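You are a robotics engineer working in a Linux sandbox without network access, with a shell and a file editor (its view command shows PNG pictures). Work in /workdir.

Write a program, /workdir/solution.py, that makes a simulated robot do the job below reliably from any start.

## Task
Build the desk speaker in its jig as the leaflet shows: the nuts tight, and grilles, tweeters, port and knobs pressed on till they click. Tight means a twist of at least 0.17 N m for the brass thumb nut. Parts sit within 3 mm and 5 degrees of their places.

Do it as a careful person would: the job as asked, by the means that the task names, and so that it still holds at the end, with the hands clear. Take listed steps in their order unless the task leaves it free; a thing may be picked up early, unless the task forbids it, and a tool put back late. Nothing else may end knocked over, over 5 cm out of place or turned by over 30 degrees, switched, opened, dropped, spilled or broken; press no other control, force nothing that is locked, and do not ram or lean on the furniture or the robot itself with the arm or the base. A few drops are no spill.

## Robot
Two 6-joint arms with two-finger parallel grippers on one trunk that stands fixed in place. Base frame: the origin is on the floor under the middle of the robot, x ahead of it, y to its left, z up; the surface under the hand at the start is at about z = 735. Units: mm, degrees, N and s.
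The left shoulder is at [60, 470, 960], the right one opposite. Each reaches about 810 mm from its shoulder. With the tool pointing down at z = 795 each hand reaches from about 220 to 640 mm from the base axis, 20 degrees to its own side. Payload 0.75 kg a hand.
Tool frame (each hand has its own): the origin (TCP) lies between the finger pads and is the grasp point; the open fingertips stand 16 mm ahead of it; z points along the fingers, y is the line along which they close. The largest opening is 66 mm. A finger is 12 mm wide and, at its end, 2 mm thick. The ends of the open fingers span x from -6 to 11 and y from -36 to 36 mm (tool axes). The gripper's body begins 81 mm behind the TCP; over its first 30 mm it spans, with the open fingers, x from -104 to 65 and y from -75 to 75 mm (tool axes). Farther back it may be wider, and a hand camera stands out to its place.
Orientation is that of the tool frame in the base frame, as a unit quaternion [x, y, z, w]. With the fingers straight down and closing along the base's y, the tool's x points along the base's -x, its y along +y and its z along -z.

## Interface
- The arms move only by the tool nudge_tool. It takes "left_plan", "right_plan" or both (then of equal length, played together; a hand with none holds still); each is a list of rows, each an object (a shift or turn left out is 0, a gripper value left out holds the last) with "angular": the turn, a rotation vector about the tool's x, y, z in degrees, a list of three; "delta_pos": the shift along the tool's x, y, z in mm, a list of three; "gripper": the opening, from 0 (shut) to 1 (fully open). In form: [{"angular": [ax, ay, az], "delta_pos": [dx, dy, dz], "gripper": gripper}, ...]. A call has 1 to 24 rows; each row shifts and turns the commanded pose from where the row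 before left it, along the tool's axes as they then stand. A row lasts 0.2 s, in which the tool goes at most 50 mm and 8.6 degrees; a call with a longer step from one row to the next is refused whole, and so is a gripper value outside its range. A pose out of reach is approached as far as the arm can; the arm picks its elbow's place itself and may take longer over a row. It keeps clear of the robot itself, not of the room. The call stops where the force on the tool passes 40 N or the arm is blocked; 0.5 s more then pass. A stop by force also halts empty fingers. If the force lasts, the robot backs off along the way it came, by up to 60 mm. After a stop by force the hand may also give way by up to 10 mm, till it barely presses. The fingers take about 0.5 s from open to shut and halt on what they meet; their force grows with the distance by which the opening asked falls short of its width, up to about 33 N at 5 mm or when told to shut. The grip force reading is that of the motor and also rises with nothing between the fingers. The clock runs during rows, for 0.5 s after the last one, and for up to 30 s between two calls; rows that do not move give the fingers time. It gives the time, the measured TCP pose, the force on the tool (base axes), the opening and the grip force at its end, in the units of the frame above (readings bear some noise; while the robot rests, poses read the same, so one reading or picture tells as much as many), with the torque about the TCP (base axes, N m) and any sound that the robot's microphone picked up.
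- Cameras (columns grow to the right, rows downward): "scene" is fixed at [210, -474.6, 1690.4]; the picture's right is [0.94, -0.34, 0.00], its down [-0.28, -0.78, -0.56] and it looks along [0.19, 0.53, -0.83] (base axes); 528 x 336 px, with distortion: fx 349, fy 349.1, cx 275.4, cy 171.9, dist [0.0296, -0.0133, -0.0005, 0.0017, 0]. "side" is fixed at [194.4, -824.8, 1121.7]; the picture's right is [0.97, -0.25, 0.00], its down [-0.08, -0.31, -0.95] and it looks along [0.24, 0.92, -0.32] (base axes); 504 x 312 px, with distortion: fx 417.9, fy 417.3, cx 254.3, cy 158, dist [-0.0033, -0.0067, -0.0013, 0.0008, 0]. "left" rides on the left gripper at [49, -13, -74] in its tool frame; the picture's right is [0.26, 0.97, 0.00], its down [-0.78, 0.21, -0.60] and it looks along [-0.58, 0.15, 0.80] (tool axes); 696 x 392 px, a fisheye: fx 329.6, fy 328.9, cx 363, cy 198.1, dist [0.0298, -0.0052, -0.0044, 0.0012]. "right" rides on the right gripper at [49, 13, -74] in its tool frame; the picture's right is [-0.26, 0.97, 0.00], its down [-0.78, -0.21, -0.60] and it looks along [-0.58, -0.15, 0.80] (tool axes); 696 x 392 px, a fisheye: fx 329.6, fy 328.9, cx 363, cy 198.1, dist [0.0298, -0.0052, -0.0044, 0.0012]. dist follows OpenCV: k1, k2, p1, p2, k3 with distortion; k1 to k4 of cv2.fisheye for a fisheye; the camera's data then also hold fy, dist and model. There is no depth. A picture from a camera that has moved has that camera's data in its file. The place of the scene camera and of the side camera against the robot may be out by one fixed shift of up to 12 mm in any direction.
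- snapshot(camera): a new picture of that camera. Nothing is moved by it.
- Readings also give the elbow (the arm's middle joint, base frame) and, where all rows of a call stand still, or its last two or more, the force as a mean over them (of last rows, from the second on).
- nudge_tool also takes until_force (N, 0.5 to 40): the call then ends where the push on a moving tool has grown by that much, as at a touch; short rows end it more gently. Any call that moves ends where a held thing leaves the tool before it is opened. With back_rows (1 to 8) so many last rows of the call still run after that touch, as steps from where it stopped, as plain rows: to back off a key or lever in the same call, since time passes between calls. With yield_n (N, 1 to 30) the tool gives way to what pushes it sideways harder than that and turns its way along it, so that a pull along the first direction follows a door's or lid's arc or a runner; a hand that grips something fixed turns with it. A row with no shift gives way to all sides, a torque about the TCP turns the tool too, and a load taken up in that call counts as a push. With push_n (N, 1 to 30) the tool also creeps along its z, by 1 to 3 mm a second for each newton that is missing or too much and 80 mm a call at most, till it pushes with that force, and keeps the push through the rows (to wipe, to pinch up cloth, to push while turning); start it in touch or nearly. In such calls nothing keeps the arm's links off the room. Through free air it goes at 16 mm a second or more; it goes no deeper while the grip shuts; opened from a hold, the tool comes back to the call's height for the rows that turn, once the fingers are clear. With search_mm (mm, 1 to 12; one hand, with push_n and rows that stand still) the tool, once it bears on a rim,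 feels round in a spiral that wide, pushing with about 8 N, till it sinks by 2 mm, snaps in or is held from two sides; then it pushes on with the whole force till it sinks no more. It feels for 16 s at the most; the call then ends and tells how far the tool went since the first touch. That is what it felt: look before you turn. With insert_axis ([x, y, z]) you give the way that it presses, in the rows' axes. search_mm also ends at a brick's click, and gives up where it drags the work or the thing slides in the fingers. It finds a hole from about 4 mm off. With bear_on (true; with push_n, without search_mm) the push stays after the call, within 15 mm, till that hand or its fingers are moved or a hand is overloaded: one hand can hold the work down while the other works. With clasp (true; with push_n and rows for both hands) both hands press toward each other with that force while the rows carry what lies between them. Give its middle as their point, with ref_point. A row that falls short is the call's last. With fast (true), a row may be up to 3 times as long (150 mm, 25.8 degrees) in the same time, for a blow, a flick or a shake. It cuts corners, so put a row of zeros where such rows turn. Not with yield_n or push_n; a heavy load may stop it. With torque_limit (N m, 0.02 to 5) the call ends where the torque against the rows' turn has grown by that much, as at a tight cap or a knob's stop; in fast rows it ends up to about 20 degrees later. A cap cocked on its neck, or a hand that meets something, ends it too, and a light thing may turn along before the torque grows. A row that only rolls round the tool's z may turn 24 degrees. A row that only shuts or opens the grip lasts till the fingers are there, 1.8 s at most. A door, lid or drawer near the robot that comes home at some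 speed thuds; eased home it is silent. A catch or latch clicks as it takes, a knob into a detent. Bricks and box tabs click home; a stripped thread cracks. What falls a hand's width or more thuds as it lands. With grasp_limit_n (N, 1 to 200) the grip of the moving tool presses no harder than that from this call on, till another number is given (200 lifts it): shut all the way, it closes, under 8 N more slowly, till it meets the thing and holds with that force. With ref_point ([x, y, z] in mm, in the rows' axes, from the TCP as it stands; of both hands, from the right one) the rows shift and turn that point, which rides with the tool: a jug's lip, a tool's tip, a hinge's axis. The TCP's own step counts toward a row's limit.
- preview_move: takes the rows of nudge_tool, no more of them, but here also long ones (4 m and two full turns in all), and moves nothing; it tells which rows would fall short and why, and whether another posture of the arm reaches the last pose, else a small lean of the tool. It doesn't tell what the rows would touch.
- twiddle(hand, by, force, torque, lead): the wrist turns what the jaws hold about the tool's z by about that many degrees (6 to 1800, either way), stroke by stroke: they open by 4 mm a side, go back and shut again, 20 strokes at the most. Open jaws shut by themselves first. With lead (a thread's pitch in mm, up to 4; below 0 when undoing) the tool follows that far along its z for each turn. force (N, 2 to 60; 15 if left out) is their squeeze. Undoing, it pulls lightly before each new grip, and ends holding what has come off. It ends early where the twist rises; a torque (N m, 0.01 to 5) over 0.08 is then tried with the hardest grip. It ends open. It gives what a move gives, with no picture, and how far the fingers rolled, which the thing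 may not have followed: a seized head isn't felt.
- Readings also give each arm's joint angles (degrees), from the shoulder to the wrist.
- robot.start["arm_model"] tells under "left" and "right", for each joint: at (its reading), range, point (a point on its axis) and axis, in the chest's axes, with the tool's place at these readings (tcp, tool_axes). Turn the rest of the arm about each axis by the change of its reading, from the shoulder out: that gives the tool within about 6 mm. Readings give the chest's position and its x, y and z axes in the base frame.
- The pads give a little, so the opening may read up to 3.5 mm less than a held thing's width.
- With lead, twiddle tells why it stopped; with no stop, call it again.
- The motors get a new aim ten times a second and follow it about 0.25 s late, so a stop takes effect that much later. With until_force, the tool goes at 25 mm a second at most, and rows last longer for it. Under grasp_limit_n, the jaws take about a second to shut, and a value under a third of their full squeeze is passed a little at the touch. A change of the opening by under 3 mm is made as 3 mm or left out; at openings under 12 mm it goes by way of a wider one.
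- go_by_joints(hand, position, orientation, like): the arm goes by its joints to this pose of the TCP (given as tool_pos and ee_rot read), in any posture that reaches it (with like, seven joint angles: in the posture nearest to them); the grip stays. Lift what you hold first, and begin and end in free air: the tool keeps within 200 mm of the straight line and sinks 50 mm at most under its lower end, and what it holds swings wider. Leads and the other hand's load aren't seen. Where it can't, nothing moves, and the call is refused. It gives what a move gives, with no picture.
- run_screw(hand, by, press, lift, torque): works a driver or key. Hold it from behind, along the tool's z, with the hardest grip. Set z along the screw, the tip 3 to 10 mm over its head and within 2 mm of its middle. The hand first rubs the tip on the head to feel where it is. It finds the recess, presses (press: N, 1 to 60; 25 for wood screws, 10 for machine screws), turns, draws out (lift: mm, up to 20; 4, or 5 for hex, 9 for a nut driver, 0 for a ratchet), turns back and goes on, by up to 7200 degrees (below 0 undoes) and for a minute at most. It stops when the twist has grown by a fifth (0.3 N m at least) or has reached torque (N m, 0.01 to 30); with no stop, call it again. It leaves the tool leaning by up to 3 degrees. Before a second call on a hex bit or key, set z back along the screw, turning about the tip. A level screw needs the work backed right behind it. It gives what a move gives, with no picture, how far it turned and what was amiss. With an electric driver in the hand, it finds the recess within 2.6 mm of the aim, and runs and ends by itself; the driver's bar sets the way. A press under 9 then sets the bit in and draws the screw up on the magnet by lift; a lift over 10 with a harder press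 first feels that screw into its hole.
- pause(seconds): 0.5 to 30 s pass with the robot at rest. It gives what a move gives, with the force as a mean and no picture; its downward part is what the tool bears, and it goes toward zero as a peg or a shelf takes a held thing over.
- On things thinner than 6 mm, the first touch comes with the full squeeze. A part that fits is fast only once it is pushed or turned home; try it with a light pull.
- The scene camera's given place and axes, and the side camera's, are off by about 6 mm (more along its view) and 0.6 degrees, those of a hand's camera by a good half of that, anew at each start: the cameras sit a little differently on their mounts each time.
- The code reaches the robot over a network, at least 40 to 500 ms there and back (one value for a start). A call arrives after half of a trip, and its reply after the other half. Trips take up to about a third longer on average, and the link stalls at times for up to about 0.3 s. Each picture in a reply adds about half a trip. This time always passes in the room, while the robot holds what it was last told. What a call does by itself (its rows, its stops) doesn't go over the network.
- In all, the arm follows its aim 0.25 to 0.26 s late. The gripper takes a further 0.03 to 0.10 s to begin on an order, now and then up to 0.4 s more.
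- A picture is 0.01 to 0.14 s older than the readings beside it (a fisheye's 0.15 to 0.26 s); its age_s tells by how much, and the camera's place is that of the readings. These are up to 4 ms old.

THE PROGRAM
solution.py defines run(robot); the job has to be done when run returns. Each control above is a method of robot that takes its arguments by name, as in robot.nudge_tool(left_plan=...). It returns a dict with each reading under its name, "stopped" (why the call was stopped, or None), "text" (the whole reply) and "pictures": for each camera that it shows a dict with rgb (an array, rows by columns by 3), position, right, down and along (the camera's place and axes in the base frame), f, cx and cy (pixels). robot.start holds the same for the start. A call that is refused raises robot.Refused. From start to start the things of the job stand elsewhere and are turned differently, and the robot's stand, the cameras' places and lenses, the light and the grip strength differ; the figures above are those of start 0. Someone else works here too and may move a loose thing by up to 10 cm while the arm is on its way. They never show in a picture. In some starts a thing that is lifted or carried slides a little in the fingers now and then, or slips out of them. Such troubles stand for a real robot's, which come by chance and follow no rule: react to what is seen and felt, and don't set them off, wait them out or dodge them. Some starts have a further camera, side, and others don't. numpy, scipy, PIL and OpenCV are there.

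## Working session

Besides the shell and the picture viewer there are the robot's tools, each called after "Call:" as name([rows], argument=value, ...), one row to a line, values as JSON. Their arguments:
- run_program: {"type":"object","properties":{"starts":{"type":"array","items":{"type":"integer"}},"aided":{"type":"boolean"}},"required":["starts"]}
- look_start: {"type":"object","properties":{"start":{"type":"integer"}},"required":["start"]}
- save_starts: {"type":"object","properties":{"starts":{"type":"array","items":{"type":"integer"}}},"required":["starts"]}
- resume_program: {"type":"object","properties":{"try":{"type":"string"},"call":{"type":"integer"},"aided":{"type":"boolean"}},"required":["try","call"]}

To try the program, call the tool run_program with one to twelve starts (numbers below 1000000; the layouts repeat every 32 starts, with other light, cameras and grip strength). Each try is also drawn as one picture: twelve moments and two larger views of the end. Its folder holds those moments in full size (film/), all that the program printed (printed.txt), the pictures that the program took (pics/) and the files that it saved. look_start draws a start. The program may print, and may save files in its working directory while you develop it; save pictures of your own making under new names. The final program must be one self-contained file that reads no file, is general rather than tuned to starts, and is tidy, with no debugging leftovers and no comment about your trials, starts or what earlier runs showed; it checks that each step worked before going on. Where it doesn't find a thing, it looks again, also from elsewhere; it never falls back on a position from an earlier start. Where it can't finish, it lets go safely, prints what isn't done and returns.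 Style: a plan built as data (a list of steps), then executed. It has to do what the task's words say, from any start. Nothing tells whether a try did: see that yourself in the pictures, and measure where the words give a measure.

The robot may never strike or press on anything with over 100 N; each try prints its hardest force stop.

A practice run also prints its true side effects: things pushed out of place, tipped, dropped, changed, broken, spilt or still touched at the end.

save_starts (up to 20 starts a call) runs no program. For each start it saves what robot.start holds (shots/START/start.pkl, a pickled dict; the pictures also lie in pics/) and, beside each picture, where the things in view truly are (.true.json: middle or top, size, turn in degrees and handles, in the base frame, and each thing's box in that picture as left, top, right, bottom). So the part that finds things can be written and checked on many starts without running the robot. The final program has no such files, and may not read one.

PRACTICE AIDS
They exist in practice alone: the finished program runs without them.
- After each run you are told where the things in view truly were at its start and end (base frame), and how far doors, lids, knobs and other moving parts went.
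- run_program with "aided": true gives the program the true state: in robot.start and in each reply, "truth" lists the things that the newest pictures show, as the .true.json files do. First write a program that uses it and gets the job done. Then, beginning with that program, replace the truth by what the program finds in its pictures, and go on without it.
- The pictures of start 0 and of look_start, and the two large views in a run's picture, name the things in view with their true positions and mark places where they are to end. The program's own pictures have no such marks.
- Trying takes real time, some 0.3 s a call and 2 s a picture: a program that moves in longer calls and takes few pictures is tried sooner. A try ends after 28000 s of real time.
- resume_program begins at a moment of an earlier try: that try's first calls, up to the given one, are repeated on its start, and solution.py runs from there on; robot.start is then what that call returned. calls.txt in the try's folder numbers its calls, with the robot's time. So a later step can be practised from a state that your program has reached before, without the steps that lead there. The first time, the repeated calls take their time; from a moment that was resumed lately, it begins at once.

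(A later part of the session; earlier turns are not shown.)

```bash
cd /workdir; cat src/f_find.py src/g_arms.py
```

```text
# ---------------------------------------------------------------------------------------------
# Finding parts in a picture
# ---------------------------------------------------------------------------------------------

class Plan:
    """A picture redrawn from above for one height, with the direction of its edges."""

    def __init__(self, view, z, region, step):
        (x0, x1), (y0, y1) = region
        self.origin, self.step = np.array([x0, y0]), step
        columns, rows = int((x1 - x0) / step / 8) + 1, int((y1 - y0) / step / 8) + 1
        x, y = np.meshgrid(x0 + step * (8 * np.arange(columns) + 3.5), y0 + step * (8 * np.arange(rows) + 3.5))
        pixels = view.project(np.dstack([x, y, z + 0 * x])).astype(np.float32)
        pixels = cv2.resize(pixels, (8 * columns, 8 * rows), interpolation=cv2.INTER_LINEAR)
        self.image = cv2.GaussianBlur(cv2.remap(view.image, pixels, None, cv2.INTER_LINEAR), (0, 0), 0.7)
        self.shown = cv2.erode(cv2.remap(view.free, pixels, None, cv2.INTER_NEAREST), np.ones((3, 3)))
        dx, dy = (cv2.Sobel(self.image, cv2.CV_32F, a, 1 - a) / 8 for a in (1, 0))
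        xx, xy, yy = (dx * dx).sum(2), (dx * dy).sum(2), (dy * dy).sum(2)
        faint = np.square(0.018 * (np.linalg.norm(self.image, axis=2) + 60))
        self.field = [part * self.shown / (xx + yy + faint) for part in (xx - yy, 2 * xy)]

    def outline_scores(self, size, yaw):
        """How well an outline of this size and turn matches the edges about each place."""
        if len(size) == 1:
            normal = np.linspace(0, 2 * np.pi, 90, False)
            points = size[0] / 2 * np.c_[np.cos(normal), np.sin(normal)]
        else:
            a, b = (np.arange(-length / 2 + 1, length / 2, 1.0) for length in size)
            points = np.vstack([np.c_[a, 0 * a + s * size[1] / 2] for s in SIGNS]
                               + [np.c_[0 * b + s * size[0] / 2, b] for s in SIGNS]) @ rot_z(yaw)[:2, :2].T
            normal = np.radians(yaw + np.r_[np.full(2 * len(a), 90), np.zeros(2 * len(b))])
        cells = np.rint(points / self.step).astype(int)
        half = np.abs(cells).max()
        total = 0
        for field, weights in zip(self.field, (np.cos(2 * normal), np.sin(2 * normal))):
            kernel = np.zeros((2 * half + 1, 2 * half + 1), np.float32)
            np.add.at(kernel, (cells[:, 1] + half, cells[:, 0] + half), weights / len(points))
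            total = total + cv2.filter2D(field, -1, kernel, borderType=cv2.BORDER_CONSTANT)
        return total


def colour_gap(seen, expected):
    """How unlike two colours are: hue counts for much, brightness for little."""
    a, b = np.log(seen + 25), np.log(expected + 25)
    light = (a - b).mean(-1)
    hue = np.linalg.norm(a - b - light[..., None], axis=-1)
    vivid = np.linalg.norm(b - b.mean(-1, keepdims=True), axis=-1)
    return np.hypot(hue / (0.22 + 0.55 * vivid), light / 0.9)


def white_balance(view):
    """The gains that make the table look grey."""
    colours = view.image[::4, ::4][view.free[::4, ::4] > 0]
    dull = colours[(np.ptp(colours, axis=1) < 0.16 * colours.max(1)) & (colours.mean(1) > 70)]
    return np.array(GREY) / np.median(dull, 0) if len(dull) > 200 else np.ones(3)


def likeness(view, shape, T, others=()):
    """The share of the shape's pixels in sight that have its colours, and the share in sight."""
    ends = np.array([shape.low, shape.high])
    corners = view.project(apply(T, [(x, y, z) for x in ends[:, 0] for y in ends[:, 1] for z in ends[:, 2]]))
    pixels = np.dstack(np.meshgrid(*np.linspace(corners.min(0), corners.max(0), 28).T)).reshape(-1, 2)
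    rays = view.rays(pixels)
    whole = np.isfinite(shape.cast(apply(inv(T), view.eye), rays @ T[:3, :3])[0])
    _, colours, which = cast_scene([(shape, T), *others], view.eye, rays)
    shown = (which == 0) & view.shows(pixels)
    if shown.sum() < 5:
        return 0.0, 0.0
    gaps = colour_gap(view.sample(pixels[shown]) * view.gains, colours[shown])
    return float(np.mean(1 / (1 + gaps ** 4))), shown.sum() / whole.sum()


def candidates(view, kind, region, foot=TABLE, yaws=None, most=6, free=lambda T: True):
    """Places where the picture shows the outline and the colour of a kind of part."""
    step = 3.0 if kind.radius > 100 else 1.5
    plan = Plan(view, foot + kind.level, region, step)
    inner = max(3, int(0.6 * min(kind.size) / step))
    fitting = colour_gap(cv2.blur(plan.image, (inner, inner)) * view.gains, kind.colour) < 1.6
    if not (fitting & (plan.shown > 0)).any():
        return []
    if yaws is None:
        yaws = [0] if kind.round else np.arange(0, 180, max(3, 300 / kind.radius))
    scores = np.array([plan.outline_scores(kind.size, yaw) for yaw in yaws])
    best = scores.max(0) * fitting
    apart = 2 * int(max(8, min(kind.size) / 3) / step) + 1
    peaks = np.argwhere((best == cv2.dilate(best, np.ones((apart, apart)))) & (best > 0.2))
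    found = [(best[v, u], upright(*(plan.origin + step * np.array([u, v])), foot, yaws[scores[:, v, u].argmax()]))
             for v, u in peaks[np.argsort(-best[tuple(peaks.T)])[:8 * most]]]
    return [(score, T) for score, T in found if free(T)][:most]

# ---------------------------------------------------------------------------------------------
# Moving the soft arms
# ---------------------------------------------------------------------------------------------

JOINT_STIFFNESS = np.array([0.75, 4.6, 4.0, 0.18, 0.7, 0.18])  # N m a degree
TRAVEL, GENTLE, CREEP = 32.0, 12.0, 3.5  # millimetres a row
TURN_SPEED = 6.5  # degrees a row
MOST_ROWS = 24
NO_FORCE = np.zeros(3)


class Trouble(Exception):
    """Something did not go as planned."""


class Lost(Trouble):
    """A part is not where it was thought to be."""


def joint_lag(side, q, heading):
    """How far each joint's command has to lead it while it moves in its heading."""
    weight = weight_torques(side, q)
    sag = np.array([0, -0.14, 0, 0, 0, 0]) - weight * (0, 0.126, 0.125, 0.3, 0.2, 0)
    return sag + heading * np.array([0.15, 0.18 + 0.083 * weight[1], 0.36, 0.15, 0.17, 0.14])


def lead_for(side, q, force, point):
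    """How far each joint's command has to lead it for a point of the hand to press with that force."""
    J = jacobian(side, q, apply(chain(side, q)[2], point))
    return np.degrees(J[:3].T @ force) / 1000 / JOINT_STIFFNESS


def yaw_and_tilt(T):
    R = T[:3, :3] @ FINGERS_DOWN
    return yaw_of(R), rotvec(rot_z(-yaw_of(R)) @ R)


def within_reach(side, T, longest):
    """The pose, drawn level toward the shoulder till the arm reaches it."""
    w = wrist_of(T) - SHOULDER[side]
    excess = np.hypot(w[0], w[1]) - np.sqrt(max(longest ** 2 - w[2] ** 2, 1))
    return shifted(T, -max(excess, 0) * unit(w * (1, 1, 0)))


def straight(side, A, B, longest):
    """The path from A to B. It turns the way round that keeps the last joint in its range."""
    (yaw_a, tilt_a), (yaw_b, tilt_b) = yaw_and_tilt(A), yaw_and_tilt(B)
    joints = joints_of(side, B) - joints_of(side, A)
    turn = joints[0] - joints[5] + wrap(yaw_b - yaw_a - joints[0] + joints[5])

    def at(s):
        R = rot_z(yaw_a + s * turn) @ rot(tilt_a + s * (tilt_b - tilt_a)) @ FINGERS_DOWN
        return within_reach(side, pose(A[:3, 3] + s * (B[:3, 3] - A[:3, 3]), R), longest)
    return at


def paced(path, speed, turn_speed=TURN_SPEED):
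    """Poses along a path, one for each row, in runs that start and end softly."""
    marks = np.linspace(0, 1, 21)
    poses = [path(s) for s in marks]
    steps = [twist_between(A, B, A[:3, 3]) for A, B in zip(poses, poses[1:])]
    effort = np.cumsum([0] + [max(np.linalg.norm(step[:3]) / speed, np.linalg.norm(step[3:]) / turn_speed, 1e-6)
                              for step in steps])
    runs = int(np.ceil(effort[-1] / 18))
    count = int(np.ceil(effort[-1] / runs + 1.6))
    ramp = np.minimum(np.arange(count), np.arange(count)[::-1]) + 1
    share = np.cumsum(np.minimum(ramp / 3, 1))
    return [[path(s) for s in np.interp((run + share / share[-1]) / runs * effort[-1], effort, marks)]
            for run in range(runs)]


class Motion:
    """The rows of one hand's move. Each joint's command leads it by its friction, its sag and the force to be borne."""

    def __init__(self, arms, side, fast=False):
        self.arms, self.side, self.fast, self.rows = arms, side, fast, []
        self.aim, self.reached, self.heading = arms.aim[side], arms.joints(side), np.zeros(6)

    def to(self, T, force=NO_FORCE, point=TIP):
        """Takes the tool to a true pose, where a point of the hand presses with a force."""
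        side, (weight, middle) = self.side, self.arms.load[self.side]
        q = self.arms.calibration.joints(side, T)
        push = lead_for(side, q, force, point)
        moving = np.abs(q - self.reached) > 0.025
        self.heading = np.where(moving, np.sign(q - self.reached), np.where(np.abs(push) > 0.4, np.sign(push), self.heading))
        self.reached = np.where(moving, q, self.reached)
        goal = chain(side, q + joint_lag(side, q, self.heading) + lead_for(side, q, weight * UP, middle) + push)[2]
        step = twist_between(self.aim, goal, self.aim[:3, 3])
        count = int(max(np.linalg.norm(step[:3]) / 49, np.linalg.norm(step[3:]) / 8.5) / (3 if self.fast else 1)) + 1
        for left in range(count, 0, -1):
            step = inv(self.aim) @ goal
            shift, turn = np.round(step[:3, 3] / left, 1), np.round(rotvec(step[:3, :3]) / left, 2)
            self.rows.append({"delta_pos": shift.tolist(), "angular": turn.tolist()})
            self.aim = self.aim @ pose(shift, rot(turn))
        return self

    def through(self, poses, force=NO_FORCE, point=TIP):
        for T in poses:
            self.to(T, force, point)
        return self

    def grip(self, opening, wait=True):
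        """Sets the opening, in a row of its own or along with the first one."""
        if wait:
            self.rows.append({})
        self.rows[-1 if wait else 0]["gripper"] = float(np.clip(opening / FULL_OPENING, 0, 1))
        return self

    def rest(self, count):
        self.rows += [{} for _ in range(count)]
        return self


class Arms:
    """Keeps the arms' readings and commands, and takes the hands to true poses."""

    def __init__(self, robot):
        self.robot, self.reply = robot, robot.start
        self.calibration = Calibration()
        self.given = {side: inv(self.reading(side)) @ picture_pose(robot.start["pictures"][side]) for side in SIDES}
        self.aim = {side: self.reading(side) for side in SIDES}
        self.anchored = dict.fromkeys(SIDES, False)
        self.load = dict.fromkeys(SIDES, (0.0, TIP))
        self.gripped = dict.fromkeys(SIDES)
        self.snaps = 0

    def reading(self, side):
        return pose(self.reply[side + "_tool_pos"], Rotation.from_quat(self.reply[side + "_ee_rot"]).as_matrix())

    def joints(self, side):
        return blended_joints(side, self.reply[side + "_joint angles"], self.reading(side))

    def tool(self, side):
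        return self.calibration.tool(side, self.joints(side))

    def width(self, side):
        return float(self.reply[side + "_width"])

    def twist(self, side):
        """The clockwise torque about the upright that the last joint is bearing."""
        along = self.reading(side)[:3, 2]
        return float(np.dot(self.reply[side + "_torque"], along) / along[2])

    def call(self, control, **arguments):
        try:
            self.reply = getattr(self.robot, control)(**arguments)
        except self.robot.Refused as refusal:
            raise Trouble(f"{control} was refused: {refusal}") from refusal
        self.snaps += "snap" in self.reply["text"] or "click" in self.reply["text"]

    def anchor(self, side):
        """Puts the command at a known pose after a stop has moved it. The hand has to be in free air."""
        if not self.anchored[side]:
            q = self.joints(side)
            T = chain(side, q + joint_lag(side, q, np.zeros(6)))[2]
            position, orientation = T[:3, 3].round(1), Rotation.from_matrix(T[:3, :3]).as_quat().round(3)
            self.call("go_by_joints", hand=side, position=position.tolist(), orientation=orientation.tolist(),
                      like=list(self.reply[side + "_joint angles"]))
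            self.aim[side], self.anchored[side] = pose(position, Rotation.from_quat(orientation).as_matrix()), True

    def play(self, *motions, **options):
        """Runs the hands' motions together. Tells whether all rows ran."""
        length = max(len(motion.rows) for motion in motions)
        if any(motion.fast for motion in motions):
            options["fast"] = True
        for motion in motions:
            self.aim[motion.side] = motion.rest(length - len(motion.rows)).aim
        for first in range(0, length, MOST_ROWS):
            self.call("nudge_tool", **options, **{
                motion.side + "_plan": motion.rows[first:first + MOST_ROWS] for motion in motions})
            stopped = self.reply["stopped"] or "out of reach" in self.reply["text"]
            for side in (motion.side for motion in motions):
                if stopped:
                    self.aim[side], self.anchored[side] = self.reading(side), False
                if self.gripped[side] and (self.width(side) < 0.6 * self.gripped[side]
                                           or "left the tool" in self.reply["text"]):
                    self.unload(side)
                    raise Lost("it slipped out of the fingers")
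            if stopped:
                return False
        return True

    def unload(self, side):
        self.load[side], self.gripped[side] = (0.0, TIP), None

    def path(self, side, A, B):
        return straight(side, A, B, self.calibration.longest(side))

    def follow(self, side, path, speed, opening=None, rest=0, force=NO_FORCE, point=TIP):
        runs = paced(path, speed)
        for run in runs:
            motion = Motion(self, side).through(run, force, point).rest(rest if run is runs[-1] else 0)
            if not self.play(motion if opening is None else motion.grip(opening, wait=False)):
                return False
        return True

    def go(self, side, T, speed=TRAVEL, **options):
        """Moves a hand straight to a true pose. Tells whether nothing stopped it."""
        return self.follow(side, self.path(side, self.tool(side), T), speed, **options)

    def go_both(self, goals, rest=0):
        self.play(*[Motion(self, side).through(sum(paced(self.path(side, self.tool(side), goal), TRAVEL), [])).rest(rest)
                    for side, goal in goals.items()])

    def rise(self, side, height, speed=GENTLE, **options):
        return self.go(side, lifted(self.tool(side), height), speed, **options)

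    def press(self, side, forces, point):
        """Bears down at a point of the hand, harder by stages till something snaps. Tells whether it did."""
        snaps, last = self.snaps, 2.0
        for force in forces:
            here, motion = self.tool(side), Motion(self, side)
            for share in np.linspace(last, force, int((force - last) / 2.5) + 2)[1:]:
                motion.to(here, -share * UP, point)
            ran, last = self.play(motion.rest(2)), force
            trace("press", force, twist_between(here, self.tool(side), apply(here, point)), self.reply[side + "_force"])
            if self.snaps > snaps or not ran:
                break
        if ran:
            here, motion = self.tool(side), Motion(self, side)
            for share in np.linspace(last, 0, int(last / 5) + 2)[1:]:
                motion.to(here, -share * UP, point)
            self.play(motion.rest(1))
        return self.snaps > snaps

    def look(self, side):
        """A picture of a hand's camera. The hand has to be at rest."""
        try:
            picture = self.robot.snapshot(camera=side)["pictures"][side]
        except self.robot.Refused as refusal:
            raise Trouble(f"no picture: {refusal}") from refusal
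        return HandView(self.calibration, side, picture, self.given[side], self.width(side))


class HandView(View):
    """A picture with the joint readings that it was taken at, and with the fingers masked."""

    def __init__(self, calibration, side, picture, given, width):
        self.side, self.q = side, joints_of(side, picture_pose(picture) @ inv(given))
        super().__init__(picture, calibration.camera(side, self.q))
        self.tool = calibration.tool(side, self.q)
        for corners in finger_pieces(width):
            self.hide(apply(self.tool, corners))
        self.gains = white_balance(self)

    def recalibrate(self, calibration):
        self.T, self.tool = calibration.camera(self.side, self.q), calibration.tool(self.side, self.q)
```

```bash
cd /workdir; cat src/h_bench.py src/i_plan.py
```

```text
# ---------------------------------------------------------------------------------------------
# The bench: what lies where
# ---------------------------------------------------------------------------------------------

CABINET_REGION = ((300, 700), (-250, 320))
KIT_REGION = ((-250, 170), (-545, 520))  # from the cabinet; another job's things lie beyond
STANDS_BEGIN, TRUNK_FRONT = 165.0, 185.0
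# In the order in which they are looked for: how many the kit has, and the least quality of a sighting.
KIT = {BAFFLE: (1, 0.42), GRILLE: (2, 0.42), TWEETER: (2, 0.45), NUT: (4, 0.5), KNOB: (2, 0.45), BATTERY: (1, 0.3),
       PORT: (1, 0.52), DRIVER: (2, 0.45), AMPLIFIER: (1, 0.3), FULL_RACK: (1, 0.35), PAD: (2, 0.45)}


class Part:
    def __init__(self, kind, T):
        self.kind, self.T, self.fitted = kind, T, False


def covers(shape, T, point, margin):
    """Whether a point lies within a margin of a shape's footprint."""
    local = apply(inv(T), point)[:2]
    if not len(shape.boxes):
        return np.linalg.norm(local) < shape.high[0] + margin
    return bool(np.all((local > shape.low[:2] - margin) & (local < shape.high[:2] + margin)))


def quality(view, kind, fit, others):
    like, in_sight = likeness(view, kind.shape, fit.T, others)
    return fit.share * like * min(1.0, in_sight / 0.6)


def sightings(view, kind, region, others, foot=None, taken=()):
    """The poses at which a picture shows a part of this kind, each with its quality."""
    def free(T):
        return not any(covers(shape, U, T[:3, 3], 0.6 * min(kind.size) / 2) for shape, U in taken)

    found = []
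    for _, T in candidates(view, kind, region, kind.foot if foot is None else foot, free=free):
        leeway = [5, 5, 1.5, 0.3, 0.3, 0.01 if kind.round else 6]
        fits = [view.fit(kind.shape, T @ upright(0, 0, 0, yaw), leeway, None, others, (4, 3, 2))
                for yaw in ((0, 180) if kind.period == 360 else (0,))]
        found.append(max(((quality(view, kind, fit, others), fit.T) for fit in fits), key=lambda pair: pair[0]))
    return found


def best_places(found, least, apart):
    """Joins the sightings of one thing. Those that several pictures agree on come first."""
    places = []
    for score, T in sorted(found, key=lambda pair: -pair[0]):
        twin = next((place for place in places if distance(place[1], T) < apart), None)
        if twin is not None:
            twin[0].append(score)
        elif score > least:
            places.append(([score], T))
    places.sort(key=lambda place: -place[0][0] - 0.3 * sum(place[0][1:2]))
    trace("places", [(np.round(scores[:3], 2).tolist(), T[:2, 3].round().tolist()) for scores, T in places])
    return [T for _, T in places]


class Bench:
    def __init__(self, calibration):
        self.calibration, self.parts, self.fixtures, self.host = calibration, [], [], CABINET.shape

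    @property
    def cabinet(self):
        return self.calibration.cabinet()

    def loose(self, kind):
        return [part for part in self.parts if part.kind is kind and not part.fitted]

    def lacking(self):
        return [kind for kind, (count, _) in KIT.items()
                if len(self.loose(DIVIDER if kind is FULL_RACK else kind)) < count]

    def others(self, *without):
        """The parts as pairs of shape and pose."""
        return [(part.kind.shape, part.T) for part in self.parts if part not in without]

    def things(self, *without):
        return [(self.host, self.cabinet), *self.others(*without)]

    def mark_fitted(self, part):
        """Once the baffle is on, it and what it covers count as the cabinet."""
        part.fitted = True
        if part.kind is BAFFLE:
            self.host, self.parts = CLOSED_CABINET, [part for part in self.parts if not part.fitted]

    def region(self):
        return np.array(KIT_REGION) + self.cabinet[:2, 3:]

    def find_cabinet(self, views):
        fits = [(view.search(CABINET.shape, T, [12, 12, 12, 4, 4, 4], view.eye, 16), view) for view in views
                for _, T in candidates(view, CABINET, CABINET_REGION, yaws=np.arange(-30, 31, 3), most=3)]
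        fit, view = max(fits, key=lambda pair: pair[0].share * min(pair[0].count, 400), default=(Fit(None), None))
        trace("cabinet", fit.share, fit.count)
        if fit.share < 0.62 or fit.count < 200:
            return False
        self.calibration.x[24:] = *fit.T[:2, 3], yaw_of(fit.T)
        self.calibration.learn(view.side, view.q, inv(view.T) @ fit.T, fit.information)
        return True

    def calibrate(self, views):
        """Learns the arms' errors from where the empty cabinet shows in the pictures."""
        for view in sorted(views, key=lambda view: np.linalg.norm(view.eye - self.cabinet[:3, 3])):
            view.recalibrate(self.calibration)
            fit = view.search(CABINET.shape, self.cabinet, [12, 12, 12, 4, 4, 4], view.eye, 50)
            trace("calibrate", view.side, fit.share, fit.count, twist_between(self.cabinet, fit.T, view.eye))
            if fit.share > 0.55 and fit.count > 100:
                self.calibration.learn(view.side, view.q, inv(view.T) @ fit.T, fit.information)

    def find_parts(self, views):
        """Adds the parts that are still lacking, as far as the pictures show them."""
        for view in views:
            view.recalibrate(self.calibration)
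        for kind in self.lacking():
            least = KIT[kind][1]
            region, things = self.region(), self.things()
            if kind.foot > TABLE or kind is PAD:
                region[0, 1] -= 45
            found = [pair for view in views for pair in sightings(view, kind, region, things, taken=things + self.fixtures)]
            trace("kind", kind.name)
            for T in best_places(found, least, max(14, 0.4 * min(kind.size))):
                if kind in self.lacking() and not any(
                        covers(kind.shape, part.T, T[:3, 3], 12) for part in self.loose(kind)):
                    self.add(kind, upright(*T[:2, 3], kind.foot, yaw_of(T)))

    def find_stray(self, view, kind, near):
        """Adds a part that the picture shows about a place: on the table, on its stand, or in or on the cabinet."""
        things, region = self.things(), near[:2, None] + (-150, 150)
        found = [pair for foot in {TABLE, kind.foot}
                 for pair in sightings(view, kind, region, things, foot, things + self.fixtures * (foot == TABLE))]
        inner = CABINET_FOOT + (FACE if self.host is CLOSED_CABINET else FLOOR)
        found += [(score, T) for score, T in sightings(view, kind, region, things, inner, things[1:])
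                  if covers(self.host, self.cabinet, T[:3, 3], 0)]
        places = best_places(found, KIT.get(kind, KIT[FULL_RACK])[1], 14)
        self.parts += [Part(kind, levelled(T)) for T in places[:1]]
        return bool(places)

    def add(self, kind, T):
        if kind is FULL_RACK:
            self.fixtures.append((RACK, T))
            self.parts += [Part(DIVIDER, T @ pose((0, y, 0))) for y in RACK_SLOTS]
        else:
            self.fixtures += [(REST, T)] if kind is BAFFLE else []
            self.parts.append(Part(kind, T))

    def relief(self, *without):
        return Relief(self.things(*without) + self.fixtures + [(JIG, self.cabinet)], self.cabinet[0, 3] + STANDS_BEGIN)


class Relief:
    """A map of the heights of the things on the bench, as they are and grown by some margins."""

    CORNER, CELLS = np.array([100, -800]), (750, 1600)
    MARGINS, PENALTIES = (0, 2, 5, 11), np.array([20.0, 3.0, 1.2, 0.5])

    def __init__(self, things, stands):
        self.stands = stands
        heights = np.full(self.CELLS[::-1], TABLE - 1, np.float32)
        tops = [(apply(T, size[5] * UP)[2], self._outline(kind, size, T))
                for shape, T in things for kind, size, _, _ in shape.solids]
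        for top, outline in sorted(tops, key=lambda pair: pair[0]):
            cv2.fillConvexPoly(heights, np.rint(16 * (outline - self.CORNER)).astype(np.int32), float(top), shift=4)
        self.heights = np.array([cv2.dilate(heights, cv2.getStructuringElement(cv2.MORPH_ELLIPSE, (2 * m + 1,) * 2))
                                 for m in self.MARGINS])

    @staticmethod
    def _outline(kind, size, T):
        if kind == "box":
            return apply(T, size[[[0, 1, 5], [3, 1, 5], [3, 4, 5], [0, 4, 5]]])[:, :2]
        angle = np.linspace(0, 2 * np.pi, 20, False)
        return apply(T, size[[0, 1, 5]] + size[3] * np.c_[np.cos(angle), np.sin(angle), 0 * angle])[:, :2]

    def depths(self, points):
        """How far the points lie below the surface at the most, for each margin."""
        cells = np.clip(np.rint(points[:, :2] - self.CORNER).astype(int), 0, np.array(self.CELLS) - 1)
        return (self.heights[:, cells[:, 1], cells[:, 0]] - points[:, 2]).max(1)

    def top_under(self, point):
        """The height of the highest thing within a hand's breadth of a point."""
        return float(self.depths(point * (1, 1, 0) + np.array([(x, y, 0) for x in (-40, 0, 40) for y in (-40, 0, 40)]))[-1])

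    def overreach(self, points):
        """How far the points reach into where the leaflet and the other stands may be."""
        high = points[points[:, 2] > TABLE + 30]
        return (high[:, 0] - self.stands - np.minimum(0.3 * (high[:, 2] - TABLE), 35)).max(initial=0)

    def penalty(self, points):
        """What it counts against a pose that its points come near things, the stands or the trunk."""
        near = 0.08 * max(0, TRUNK_FRONT - points[:, 0].min())
        return self.PENALTIES @ np.clip(self.depths(points) / 8, 0, 5) ** 0.5 + 0.15 * self.overreach(points) + near

# ---------------------------------------------------------------------------------------------
# Choosing how to hold a part, and by which way it gets to its place
# ---------------------------------------------------------------------------------------------

PICK_SLACK, RELEASE_SLACK = 11.0, 6.0
RELAY_COST = 5.0
LONGEST_STROKE = 240


class Slant:
    """A turn of a part about its lowest corner, with a shift that keeps that corner off the walls."""

    def __init__(self, corner, turn, shift):
        self.corner, self.turn, self.shift = (np.array(vector, float) for vector in (corner, turn, shift))

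    def pose(self, turn=1.0, shift=1.0):
        return shifted(turned(pose(), rot(turn * self.turn), self.corner), shift * self.shift)


SQUARE = Slant((0, 0, 0), (0, 0, 0), (0, 0, 0))


class Step:
    """A part and its seat in the cabinet's axes.

    entry: how far over the seat it may first touch. finish: how it is fixed there.
    release: how it lies in the seat when it is let go. slant: how it is held to get one corner in first.
    hover: where it is held for the first look, from its first touch. stop: another seat to change grip in."""

    def __init__(self, kind, seat, entry=0.0, finish="set_down", release=SQUARE, slant=SQUARE, hover=(0, 0, 9), stop=None):
        self.kind, self.entry, self.finish, self.slant, self.hover = kind, entry, finish, slant, np.array(hover, float)
        self.seat = pose(seat) if np.ndim(seat) == 1 else seat
        self.release = self.seat @ release.pose()
        self.stop = stop and Step(kind, stop, entry, finish, release, slant, hover)

    def approach(self, cabinet):
        return shifted(cabinet @ self.release @ self.slant.pose(), self.entry * UP + self.hover)


class Hold:
    """A hand on a part. G is the tool's pose in the part's axes; stroke is how far it can turn the part in its seat."""

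    def __init__(self, side, grip, turn):
        self.side, self.grip, self.pitch, self.G, self.stroke = side, grip, turn[1], grip.tool(*turn), 0


class Leg:
    """One carry, to a step's seat. At each end the part counts as turned within its symmetry as the hold needs."""

    def __init__(self, cost, hold=None, step=None, first_turn=None, last_turn=None):
        self.cost, self.hold, self.step, self.first_turn, self.last_turn = cost, hold, step, first_turn, last_turn


def posture_cost(side, T, longest):
    """What it counts against a pose that the arm is near its limits there."""
    spare = longest - stretch(side, T)
    if spare < 2:
        return np.inf
    _, lift, elbow, roll, bend, spin = joints_of(side, T)
    if lift > 65 or elbow > 165 or abs(roll) > 115 or not 24 < bend < 118 or abs(spin) > 158:
        return np.inf
    return max(0, 16 - spare) / 6 + max(0, 50 - bend) / 12 + (spin / 110) ** 2


def shortlist(table):
    """The two cheapest holds for each arm and pitch, the cheapest first."""
    holds = []
    for hold in sorted(table, key=lambda hold: table[hold][0]):
        if sum((other.side, other.pitch) == (hold.side, hold.pitch) for other in holds) < 2:
            holds.append(hold)
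    return holds


class Planner:
    """Its tables give, for each hold that works at a place, the cost and the part's best turn for it."""

    def __init__(self, bench, part):
        self.bench, self.part, self.kind, self.relief = bench, part, part.kind, bench.relief(part)
        self.longest = {side: bench.calibration.longest(side) for side in SIDES}
        self.turns = [upright(0, 0, 0, -yaw) for yaw in range(0, 360, self.kind.period)]
        self.points = {slack: hand_points(min(FULL_OPENING, self.kind.grips[0].width + slack))
                       for slack in (PICK_SLACK, RELEASE_SLACK)}

    def cost(self, hold, T, approach, slack, bound=np.inf):
        cost = posture_cost(hold.side, approach @ hold.G, self.longest[hold.side]) + 0.05 * max(hold.pitch, -2 * hold.pitch)
        if cost >= bound or np.isinf(posture_cost(hold.side, T @ hold.G, self.longest[hold.side])):
            return np.inf
        return cost + self.relief.penalty(apply(T @ hold.G, self.points[slack]))

    def table(self, holds, T, approach, slack):
        table = {}
        for hold in holds:
            for turn in self.turns:
                bound = table.get(hold, (np.inf,))[0]
                cost = self.cost(hold, T @ turn, approach @ turn, slack, bound)
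                if cost < bound:
                    table[hold] = cost, turn
        return table

    def taking(self, holds, T):
        return self.table(holds, T, lifted(T, self.kind.height + 10), PICK_SLACK)

    def giving(self, holds, step):
        cabinet = self.bench.cabinet
        if step.finish == "screw_on":
            return self.turning(holds, cabinet @ step.release, step.approach(cabinet))
        return self.table(holds, cabinet @ step.release, step.approach(cabinet), RELEASE_SLACK)

    def turning(self, holds, T, approach):
        """For a nut, the best turn is the one from which the hand can go on clockwise the farthest."""
        table = {}
        for hold in holds:
            costs = [self.cost(hold, T @ turn, approach @ turn, PICK_SLACK) for turn in self.turns] * 2
            spins = [joints_of(hold.side, T @ turn @ hold.G)[5] for turn in self.turns] * 2
            for first, turn in enumerate(self.turns):
                for last in range(first + 1, first + LONGEST_STROKE // self.kind.period + 1):
                    if abs(spins[last] - spins[last - 1]) > 60:
                        break
                    stroke = (last - first) * self.kind.period
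                    cost = max(costs[first:last + 1]) + 500 / stroke
                    if cost < table.get(hold, (np.inf,))[0]:
                        table[hold], hold.stroke = (cost, turn), stroke
        return table

    def stops(self, step):
        """Where the part may be put down for a while: a free seat, or a free place on the table between the arms."""
        cabinet = self.bench.cabinet
        seats = [stop for stop in [step.stop]
                 if stop and all(distance(part.T, cabinet @ stop.seat) > 20 for part in self.bench.parts)]
        if self.kind.foot > TABLE:
            return seats
        angle = np.linspace(0, 2 * np.pi, 24, False)
        disc = np.vstack([r * np.c_[np.cos(angle), np.sin(angle), 0 * angle]
                          for r in np.linspace(0, self.kind.radius, 5)])
        spots = [upright(cabinet[0, 3] - back, aside, TABLE) for aside in sorted(range(-200, 201, 20), key=abs)
                 for back in (190, 165, 140, 115)]
        chosen = []
        for T in spots:
            if all(distance(T, U) > 30 for U in chosen) and self.relief.depths(apply(T, disc))[-1] < 0:
                chosen.append(T)
        return seats + [Step(self.kind, inv(cabinet) @ T @ upright(0, 0, 0, yaw), hover=(0, 0, 14))
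                        for T in chosen[:12] for yaw in range(0, self.kind.period, 30)]

    def first_leg(self, step):
        """The first carry of the best way to a step's seat, straight or by a stop where the grip is changed."""
        holds = [Hold(side, grip, turn) for side in SIDES for grip in self.kind.grips for turn in grip.turns]
        taking, giving = self.taking(holds, self.part.T), self.giving(holds, step)
        best = min((Leg(taking[hold][0] + giving[hold][0], hold, step, taking[hold][1], giving[hold][1])
                    for hold in taking if hold in giving), key=lambda leg: leg.cost, default=Leg(np.inf))
        first, second = shortlist(taking), shortlist(giving)
        if first and second and best.cost > taking[first[0]][0] + giving[second[0]][0] + RELAY_COST:
            for stop in self.stops(step):
                again = self.taking(second, self.bench.cabinet @ stop.seat)
                onward = RELAY_COST + min((again[hold][0] + giving[hold][0] for hold in again), default=np.inf)
                for hold, (cost, turn) in self.giving(first, stop).items():
                    if taking[hold][0] + cost + onward < best.cost:
                        best = Leg(taking[hold][0] + cost + onward, hold, stop, taking[hold][1], turn)
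        return best
```

```bash
cd /workdir; cat src/j_move.py src/k_hand.py
```

```text
# ---------------------------------------------------------------------------------------------
# Getting about, and looking
# ---------------------------------------------------------------------------------------------

MIRROR = {"left": 1, "right": -1}
LOOK_BACK = 58.0


def station(side, x, y, z, yaw=0.0, pitch=0.0):
    """A pose of the left hand, or its mirror image for the right one."""
    return pose((x, MIRROR[side] * y, z), pointing(MIRROR[side] * yaw, pitch))


def parking(side):
    return station(side, 330, 430, 1000)


def vantage(side, point, height, turn):
    """A pose from which a hand's camera looks down on a point of the table."""
    bearing = np.degrees(np.arctan2(*(point[:2] - SHOULDER[side][:2])[::-1])) + turn
    return pose(np.r_[point[:2], TABLE + height] - 0.4 * height * rot_z(bearing)[:, 0], pointing(bearing, -5))


def overlook(part, hold):
    """A pose behind the grasp from which the whole of the part shows between the open fingers."""
    kind = part.kind
    along = apply(inv(hold.G), kind.shape.rigid_edges[:, :3])[:, 0]
    aside = np.clip(max(along.mean() + 10, along.max() - 22), 0, 55)
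    return part.T @ hold.G @ pose((aside, 0, hold.grip.point[2] - kind.height - LOOK_BACK))


class Scout:
    """Moves the hands over the bench and keeps track of where things are."""

    def __init__(self, robot):
        self.arms = Arms(robot)
        self.calibration = self.arms.calibration
        self.bench = Bench(self.calibration)
        self.hold = None

    def travel(self, side, goal, part=None, opening=None, rest=3):
        """Takes a hand, with the part that it may hold, over everything on the way to a pose."""
        arms, relief = self.arms, self.bench.relief(part)
        other = SIDES[1 - SIDES.index(side)]
        if distance(arms.tool(other), parking(other)) > 40 and distance(goal, parking(side)) > 1:
            self.travel(other, parking(other), rest=0)
        points = hand_points(arms.width(side) if opening is None else max(opening, arms.width(side)))
        if part:
            points = np.vstack([points, apply(inv(self.hold.G), part.kind.shape.rigid_edges[:, :3])])
        start = arms.tool(side)
        samples = [arms.path(side, start, goal)(s) for s in np.linspace(0, 1, 30)]
        wanting = [relief.depths(apply(T, points))[-1] + 14 for T in samples]
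        level = max([T[2, 3] + more for T, more in zip(samples, wanting) if more > 0], default=0)
        if level > start[2, 3] + 2:
            arms.rise(side, level - start[2, 3], 20)
        arms.anchor(side)
        start, above = arms.tool(side), lifted(goal, max(0, level - goal[2, 3]))
        path, last = arms.path(side, start, above), level < goal[2, 3] + 2
        allowed = [relief.overreach(apply(T, points)) for T in (start, above)]

        def clear_of_stands(s):
            excess = relief.overreach(apply(path(s), points)) - np.interp(s, (0, 1), allowed)
            return shifted(path(s), np.array([-max(excess, 0), 0, 0]))

        if not (arms.follow(side, clear_of_stands, TRAVEL, opening, rest * last)
                and (last or arms.go(side, goal, 20, rest=rest))):
            raise Trouble(f"the {side} arm was stopped on its way")

    def survey(self):
        """Finds the cameras' mounts, the cabinet and the kit's parts."""
        arms, bench, views = self.arms, self.bench, []
        for side in SIDES:
            picture = arms.robot.start["pictures"][side]
            self.calibration.mount[side], share = find_mount(picture, arms.given[side])
            trace("mount", side, share, twist_between(arms.given[side], self.calibration.mount[side], TIP))
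            arms.anchor(side)
        for left, right in ((290, 290), (480, 100), (290, 290), (100, 480)):
            arms.go_both({"left": station("left", 350, left, 1035, 0, -14),
                          "right": station("right", 350, right, 1035, 0, -14)}, rest=3)
            if len(views) != 4 or left != right:
                views += [arms.look(side) for side in SIDES]
        if not bench.find_cabinet(views):
            raise Trouble("the cabinet is not in sight")
        for side in SIDES:
            x, y = bench.cabinet[:2, 3] * (1, MIRROR[side])
            self.travel(side, station(side, x + 30, y + 215, 985, -80))
            views.append(arms.look(side))
        bench.calibrate(views)
        bench.find_parts(views)
        trace("calibration", self.calibration.x)
        trace("lacking", [kind.name for kind in bench.lacking()])

    def look_for(self, kind, near=None):
        """Looks for a part of a kind about a place, and then all over the bench."""
        grid = [self.bench.cabinet[:3, 3] + (x, y, 0) for x in (-150, 50) for y in range(-440, 441, 220)]
        if near is not None:
            grid = [near, near] + sorted(grid, key=lambda point: np.linalg.norm(point - near))
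        for count, point in enumerate(grid):
            side = min(SIDES, key=lambda side: np.linalg.norm(point - SHOULDER[side]))
            self.arms.rise(side, max(0, TABLE + 130 - self.arms.tool(side)[2, 3]), 20)
            self.travel(side, vantage(side, point, 170, 35 * MIRROR[side] * (count % 2)), opening=FULL_OPENING)
            view = self.arms.look(side)
            found = self.bench.find_stray(view, kind, point)
            trace("look for", kind.name, point, found, self.bench.parts[-1].T[:3, 3])
            trace_fit("stray", view, self.bench.others()[-1:] * found)
            if found:
                return
        raise Trouble(f"no {kind.name} is to be seen")

    def sight(self, view, part, radius, leeway):
        """Finds a standing part near where it was. Tells whether the picture shows it there."""
        kind, others, T = part.kind, self.bench.things(part), part.T
        leeway = [leeway, leeway, 2.5, 0.5, 0.5, 0.01 if kind.round else leeway]
        fit = view.search(kind.shape, T, leeway, apply(T, kind.middle), radius, others)
        score = quality(view, kind, fit, others) if fit.count else 0.0
        trace("sight", kind.name, fit.share, fit.count, score, twist_between(T, fit.T, T[:3, 3]))
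        trace_fit("sight", view, [(kind.shape, fit.T)], others)
        if score < 0.25:
            return False
        ray = apply(fit.T, kind.level * UP) - view.eye
        higher = (fit.T - T)[2, 3]
        part.T = shifted(fit.T, ray / ray[2] * (0.6 * kind.crisp * np.clip(higher, -4, 4) - higher))
        return True

    def see_held(self, view, part):
        """Finds how the part sits in the fingers. Gives how far it has shifted and turned there."""
        hold, kind = self.hold, part.kind
        T, pads = view.tool @ inv(hold.G), apply(view.tool, TIP - 6 * UP)
        axes = np.kron(np.eye(2), view.tool[:3, :3])
        tight, loose = (axes @ np.diag(np.square(leeway)) @ axes.T
                        for leeway in ([1.2, 0.5, 1.2, 0.8, 1.0, 0.8], [4.0, 0.8, 5.0, 2.0, 9.0, 2.0]))
        best = Fit(T, share=0.3)
        if kind is not PAD:
            best = max(best, view.fit(kind.shape, T, tight, pads, (), (8, 5, 3, 2)), key=lambda fit: fit.share)
            slid = max((view.fit(kind.shape, twisted(T, axes @ twist, pads), loose, pads, (), (12, 8, 5, 3, 2), T)
                        for twist in ([0] * 6, [0, 0, 4, 0, 0, 0], [0, 0, 0, 0, 7, 0], [0, 0, 0, 0, -7, 0])),
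                       key=lambda fit: fit.share)
            trace("held", kind.name, best.share, best.count, axes.T @ twist_between(T, best.T, pads),
                  slid.share, axes.T @ twist_between(T, slid.T, pads))
            best = slid if slid.share > best.share + 0.12 else best
        hold.G, part.T = inv(best.T) @ view.tool, best.T
        return twist_between(T, best.T, pads)

    def see_host(self, view, *without):
        """Finds the cabinet in a picture. Gives the fit, or None."""
        shape, T, others = self.bench.host, self.bench.cabinet, self.bench.others(*without)
        fit = view.search(shape, T, [3, 3, 2.5, 0.7, 0.7, 1.0], apply(view.tool, TIP), 20, others)
        trace("host", fit.share, fit.count, twist_between(T, fit.T, apply(view.tool, TIP)))
        trace_fit("host", view, [(shape, fit.T)] + [
            pair for pair in others if np.linalg.norm(pair[1][:3, 3] - apply(view.tool, TIP)) < 90], others)
        return fit if fit.share > 0.35 and fit.count > 20 else None

    def see_seated(self, view, part, seat):
        """Finds a part about a pose in the cabinet's axes. Gives its twist from there, or None."""
        kind, believed = part.kind, self.bench.cabinet
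        host = kind is not BAFFLE and self.see_host(view, part)
        cabinet = host.T if host else believed
        others = [(shape, cabinet @ inv(believed) @ T) for shape, T in self.bench.things(part)]
        T = cabinet @ seat
        leeway, middle = [3, 3, 4, 3, 3, 0.01 if kind.round else 3], apply(T, kind.middle)
        fit = view.fit(kind.shape, T, leeway, middle, others, (8, 5, 3, 2))
        if fit.share < 0.6:
            wider = view.search(kind.shape, T, 2 * np.array(leeway), middle, 30, others)
            fit = wider if wider.share > fit.share + 0.1 else fit
        score = quality(view, kind, fit, others) if fit.count else 0.0
        trace("seated", kind.name, fit.share, fit.count, score, twist_between(T, fit.T, middle))
        trace_fit("seated", view, [(kind.shape, fit.T)], others)
        if score < 0.2:
            return None
        part.T = believed @ inv(cabinet) @ fit.T
        return twist_between(T, fit.T, middle)


# ---------------------------------------------------------------------------------------------
# Taking a part, and feeling it into its seat
# ---------------------------------------------------------------------------------------------

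CAUGHT = 2.4  # a part that stays this far above where it was sent has caught on something
DIP = 5.0
SCRUB_FORCE, SCRUB_DRAG = 2.6, 2.0
LANES = (0, 1.5, 0, -1.5, -3, -1, 1, 3, 1, -2)


class Handler(Scout):
    @property
    def held(self):
        """The pose of the held part."""
        return self.arms.tool(self.hold.side) @ inv(self.hold.G)

    @property
    def foot(self):
        """The middle of the held part's underside, in tool axes."""
        return inv(self.hold.G)[:3, 3]

    def height_over(self, T):
        return (self.held - T)[2, 3]

    def carry(self, T, speed, rest=2):
        self.arms.go(self.hold.side, T @ self.hold.G, speed, rest=rest)

    def pick(self, part, leg):
        arms, hold, kind, side = self.arms, leg.hold, part.kind, leg.hold.side
        part.T = part.T @ leg.first_turn
        self.travel(side, overlook(part, hold), opening=FULL_OPENING)
        if not self.sight(arms.look(side), part, 30, 6.0):
            raise Lost("it is not where it was")
        depth = kind.height - hold.grip.point[2]
        arms.go(side, lifted(part.T @ hold.G, depth + 8), GENTLE, opening=hold.grip.width + PICK_SLACK, rest=3)
        if kind.round and not self.sight(arms.look(side), part, 10, 2.0):
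            raise Lost("it is not where it was")
        grasp = part.T @ hold.G
        arms.go(side, grasp, 2 * CREEP, rest=2)
        miss = (inv(grasp) @ arms.tool(side))[:3, 3]
        trace("down", miss)
        if miss[2] < -4:
            arms.rise(side, depth + 15)
            raise Lost("the fingers came down on something")
        arms.play(Motion(arms, side).grip(0), grasp_limit_n=kind.squeeze)
        trace("shut", arms.width(side), arms.reply[side + "_grip_force"], (inv(grasp) @ arms.tool(side))[:3, 3])
        if not 0.6 * hold.grip.width < arms.width(side) < hold.grip.width + 3:
            self.open_and_rise(side, max(hold.grip.width, arms.width(side)) + PICK_SLACK, depth + 15)
            raise Lost("the fingers missed it")
        hold.G, self.hold = leg.last_turn @ hold.G @ pose(miss * (1, 0, 1)), hold
        arms.load[side], arms.gripped[side] = (kind.weight, apply(inv(hold.G), kind.middle)), arms.width(side)
        arms.rise(side, 25)

    def open_and_rise(self, side, opening, height):
        """Eases off whatever the hand bears, opens it and lifts it clear."""
        arms = self.arms
        arms.unload(side)
        here = arms.tool(side)
        motion = Motion(arms, side).to(here).rest(1).grip(opening)
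        arms.play(motion.through(sum(paced(arms.path(side, here, lifted(here, height)), GENTLE), [])))

    def let_go(self, part):
        hold, part.T, self.hold = self.hold, self.held, None
        top = max(part.T[2, 3] + part.kind.height, self.bench.relief(part).top_under(part.T[:3, 3]))
        self.open_and_rise(hold.side, hold.grip.width + RELEASE_SLACK,
                           top + 10 - apply(self.arms.tool(hold.side), TIP)[2])

    def feed(self, target, floor, free=()):
        """Lowers the held part by steps to a height over a pose, with long ones through the free heights.

        Tells whether it got there without catching."""
        while True:
            height = self.height_over(target)
            stride = min(14, height - free[0]) if free and free[0] + 4.5 < height < free[1] else 4.5
            height = max(floor, height - stride)
            self.carry(lifted(target, height), max(CREEP, stride / 2))
            trace("feed", height, twist_between(target, self.held, target[:3, 3]))
            if self.height_over(target) > height + CAUGHT:
                return False
            if height == floor:
                return True

    def scrub(self, target, radius, lanes=LANES):
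        """Rubs the held part about on what it has caught on. Tells whether it sank.

        The arm is stiff only toward its shoulder, so the strokes go that way while their lane drifts aside."""
        side, caught = self.hold.side, self.height_over(target)
        self.arms.play(Motion(self.arms, side).to(lifted(target, caught) @ self.hold.G, -SCRUB_FORCE * UP, self.foot).rest(2))
        trace("lean", twist_between(target, self.held, target[:3, 3]))
        if self.height_over(target) < caught - 2:
            return True
        out = unit((target[:3, 3] - SHOULDER[side]) * (1, 1, 0))
        aside = np.cross(UP, out)
        lane, bias = (self.held - target)[:3, 3] @ aside, 0.0
        for count, goal in enumerate(lanes):
            motion = Motion(self.arms, side)
            turn = upright(0, 0, 0, np.degrees(1.2 / radius) * np.sin(2.4 * count) if radius else 0)
            for row in range(9):
                way = (-1) ** (count + row // 3)
                swing = way * (2 * (row % 3) - 1) / 3 * (1.6 + 0.12 * count)
                T = shifted(target, swing * out + (bias + lane + (goal - lane) * (row + 1) / 9) * aside + caught * UP)
                motion.to(T @ turn @ self.hold.G, way * SCRUB_DRAG * out - SCRUB_FORCE * UP, self.foot)
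            self.arms.play(motion)
            offset = (self.held - target)[:3, 3]
            trace("scrub", goal, offset @ aside, offset @ out, offset[2], twist_between(target, self.held, target[:3, 3])[3:])
            if offset[2] < caught - 2:
                return True
            lane, bias = goal, np.clip(bias + 0.6 * (goal - offset @ aside), -4, 4)
        return False

    def work_down(self, kind, target, floor, enough, free=()):
        """Feeds the held part down, scrubbing where it catches above the height that is enough.

        Gives the pose that it then is over, or None where it doesn't go on."""
        while not self.feed(target, floor, free) and self.height_over(target) > enough:
            if not self.scrub(target, 0 if kind.round else kind.radius):
                return None
            target = shifted(target, (self.held - target)[:3, 3] * (1, 1, 0))
        return target

    def line_up(self, part, step):
        """Brings the held part to just over its first touch. Gives the pose that it is to be let go at, as seen."""
        seen = None
        for _ in range(4):
            view = self.arms.look(self.hold.side)
            self.see_held(view, part)
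            fit = self.see_host(view)
            if fit and (seen is None or fit.count > seen.count / 2):
                seen = fit
            if seen is None:
                raise Trouble("the cabinet does not show")
            ready = lifted(seen.T @ step.release @ step.slant.pose(), step.entry + 6)
            miss = twist_between(self.held, ready, ready[:3, 3])
            trace("line up", miss)
            if np.linalg.norm(miss[:2]) < 3 and -8 < miss[2] < 2.5 and np.linalg.norm(miss[3:]) < 2.0:
                break
            self.carry(ready, GENTLE, rest=3)
        return seen.T @ step.release

    def dip(self, part, step, target):
        """Puts the part's lowest corner in, leans that on the walls, and rights the part about it."""
        depth, slant = step.entry - DIP, step.slant
        if self.work_down(part.kind, target @ slant.pose(), depth, depth + CAUGHT) is None:
            return False
        push = -0.35 * unit(target[:3, :3] @ slant.shift * (1, 1, 0))
        shares = [(1, 0.5), (1, 0), (1, 0), (0.8, 0), (0.6, 0), (0.4, 0), (0.2, 0), (0, 0)]
        self.arms.play(Motion(self.arms, self.hold.side).through(
            [lifted(target @ slant.pose(*share), depth) @ self.hold.G for share in shares], push, self.foot).rest(2))
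        trace("dipped", twist_between(target, self.held, target[:3, 3]))
        return True

    def enter(self, part, step, target):
        """Works the part down into its seat. Gives the seat's pose as felt, or None where it doesn't go in."""
        if step.slant is not SQUARE and not self.dip(part, step, target):
            return None
        free = (8, step.entry - 7)
        if part.kind is DIVIDER:
            target = self.work_down(part.kind, target, step.entry - 16, step.entry - 13, free)
            if target is None or np.linalg.norm(self.see_held(self.arms.look(self.hold.side), part)[3:]) > 3:
                return None
        return self.work_down(part.kind, target, -2.0, min(6.5, 0.55 * step.entry), free)

    def insert(self, part, step):
        """Gets the held part into its seat, with a new look for each try."""
        for _ in range(3):
            aimed = self.line_up(part, step)
            target = self.enter(part, step, aimed)
            if target is not None:
                return target
            self.back_out(aimed, step)
        raise Trouble("it does not go in")

    def back_out(self, target, step):
        self.arms.rise(self.hold.side, step.entry + 12 - self.height_over(target), 2 * CREEP, rest=3)
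```

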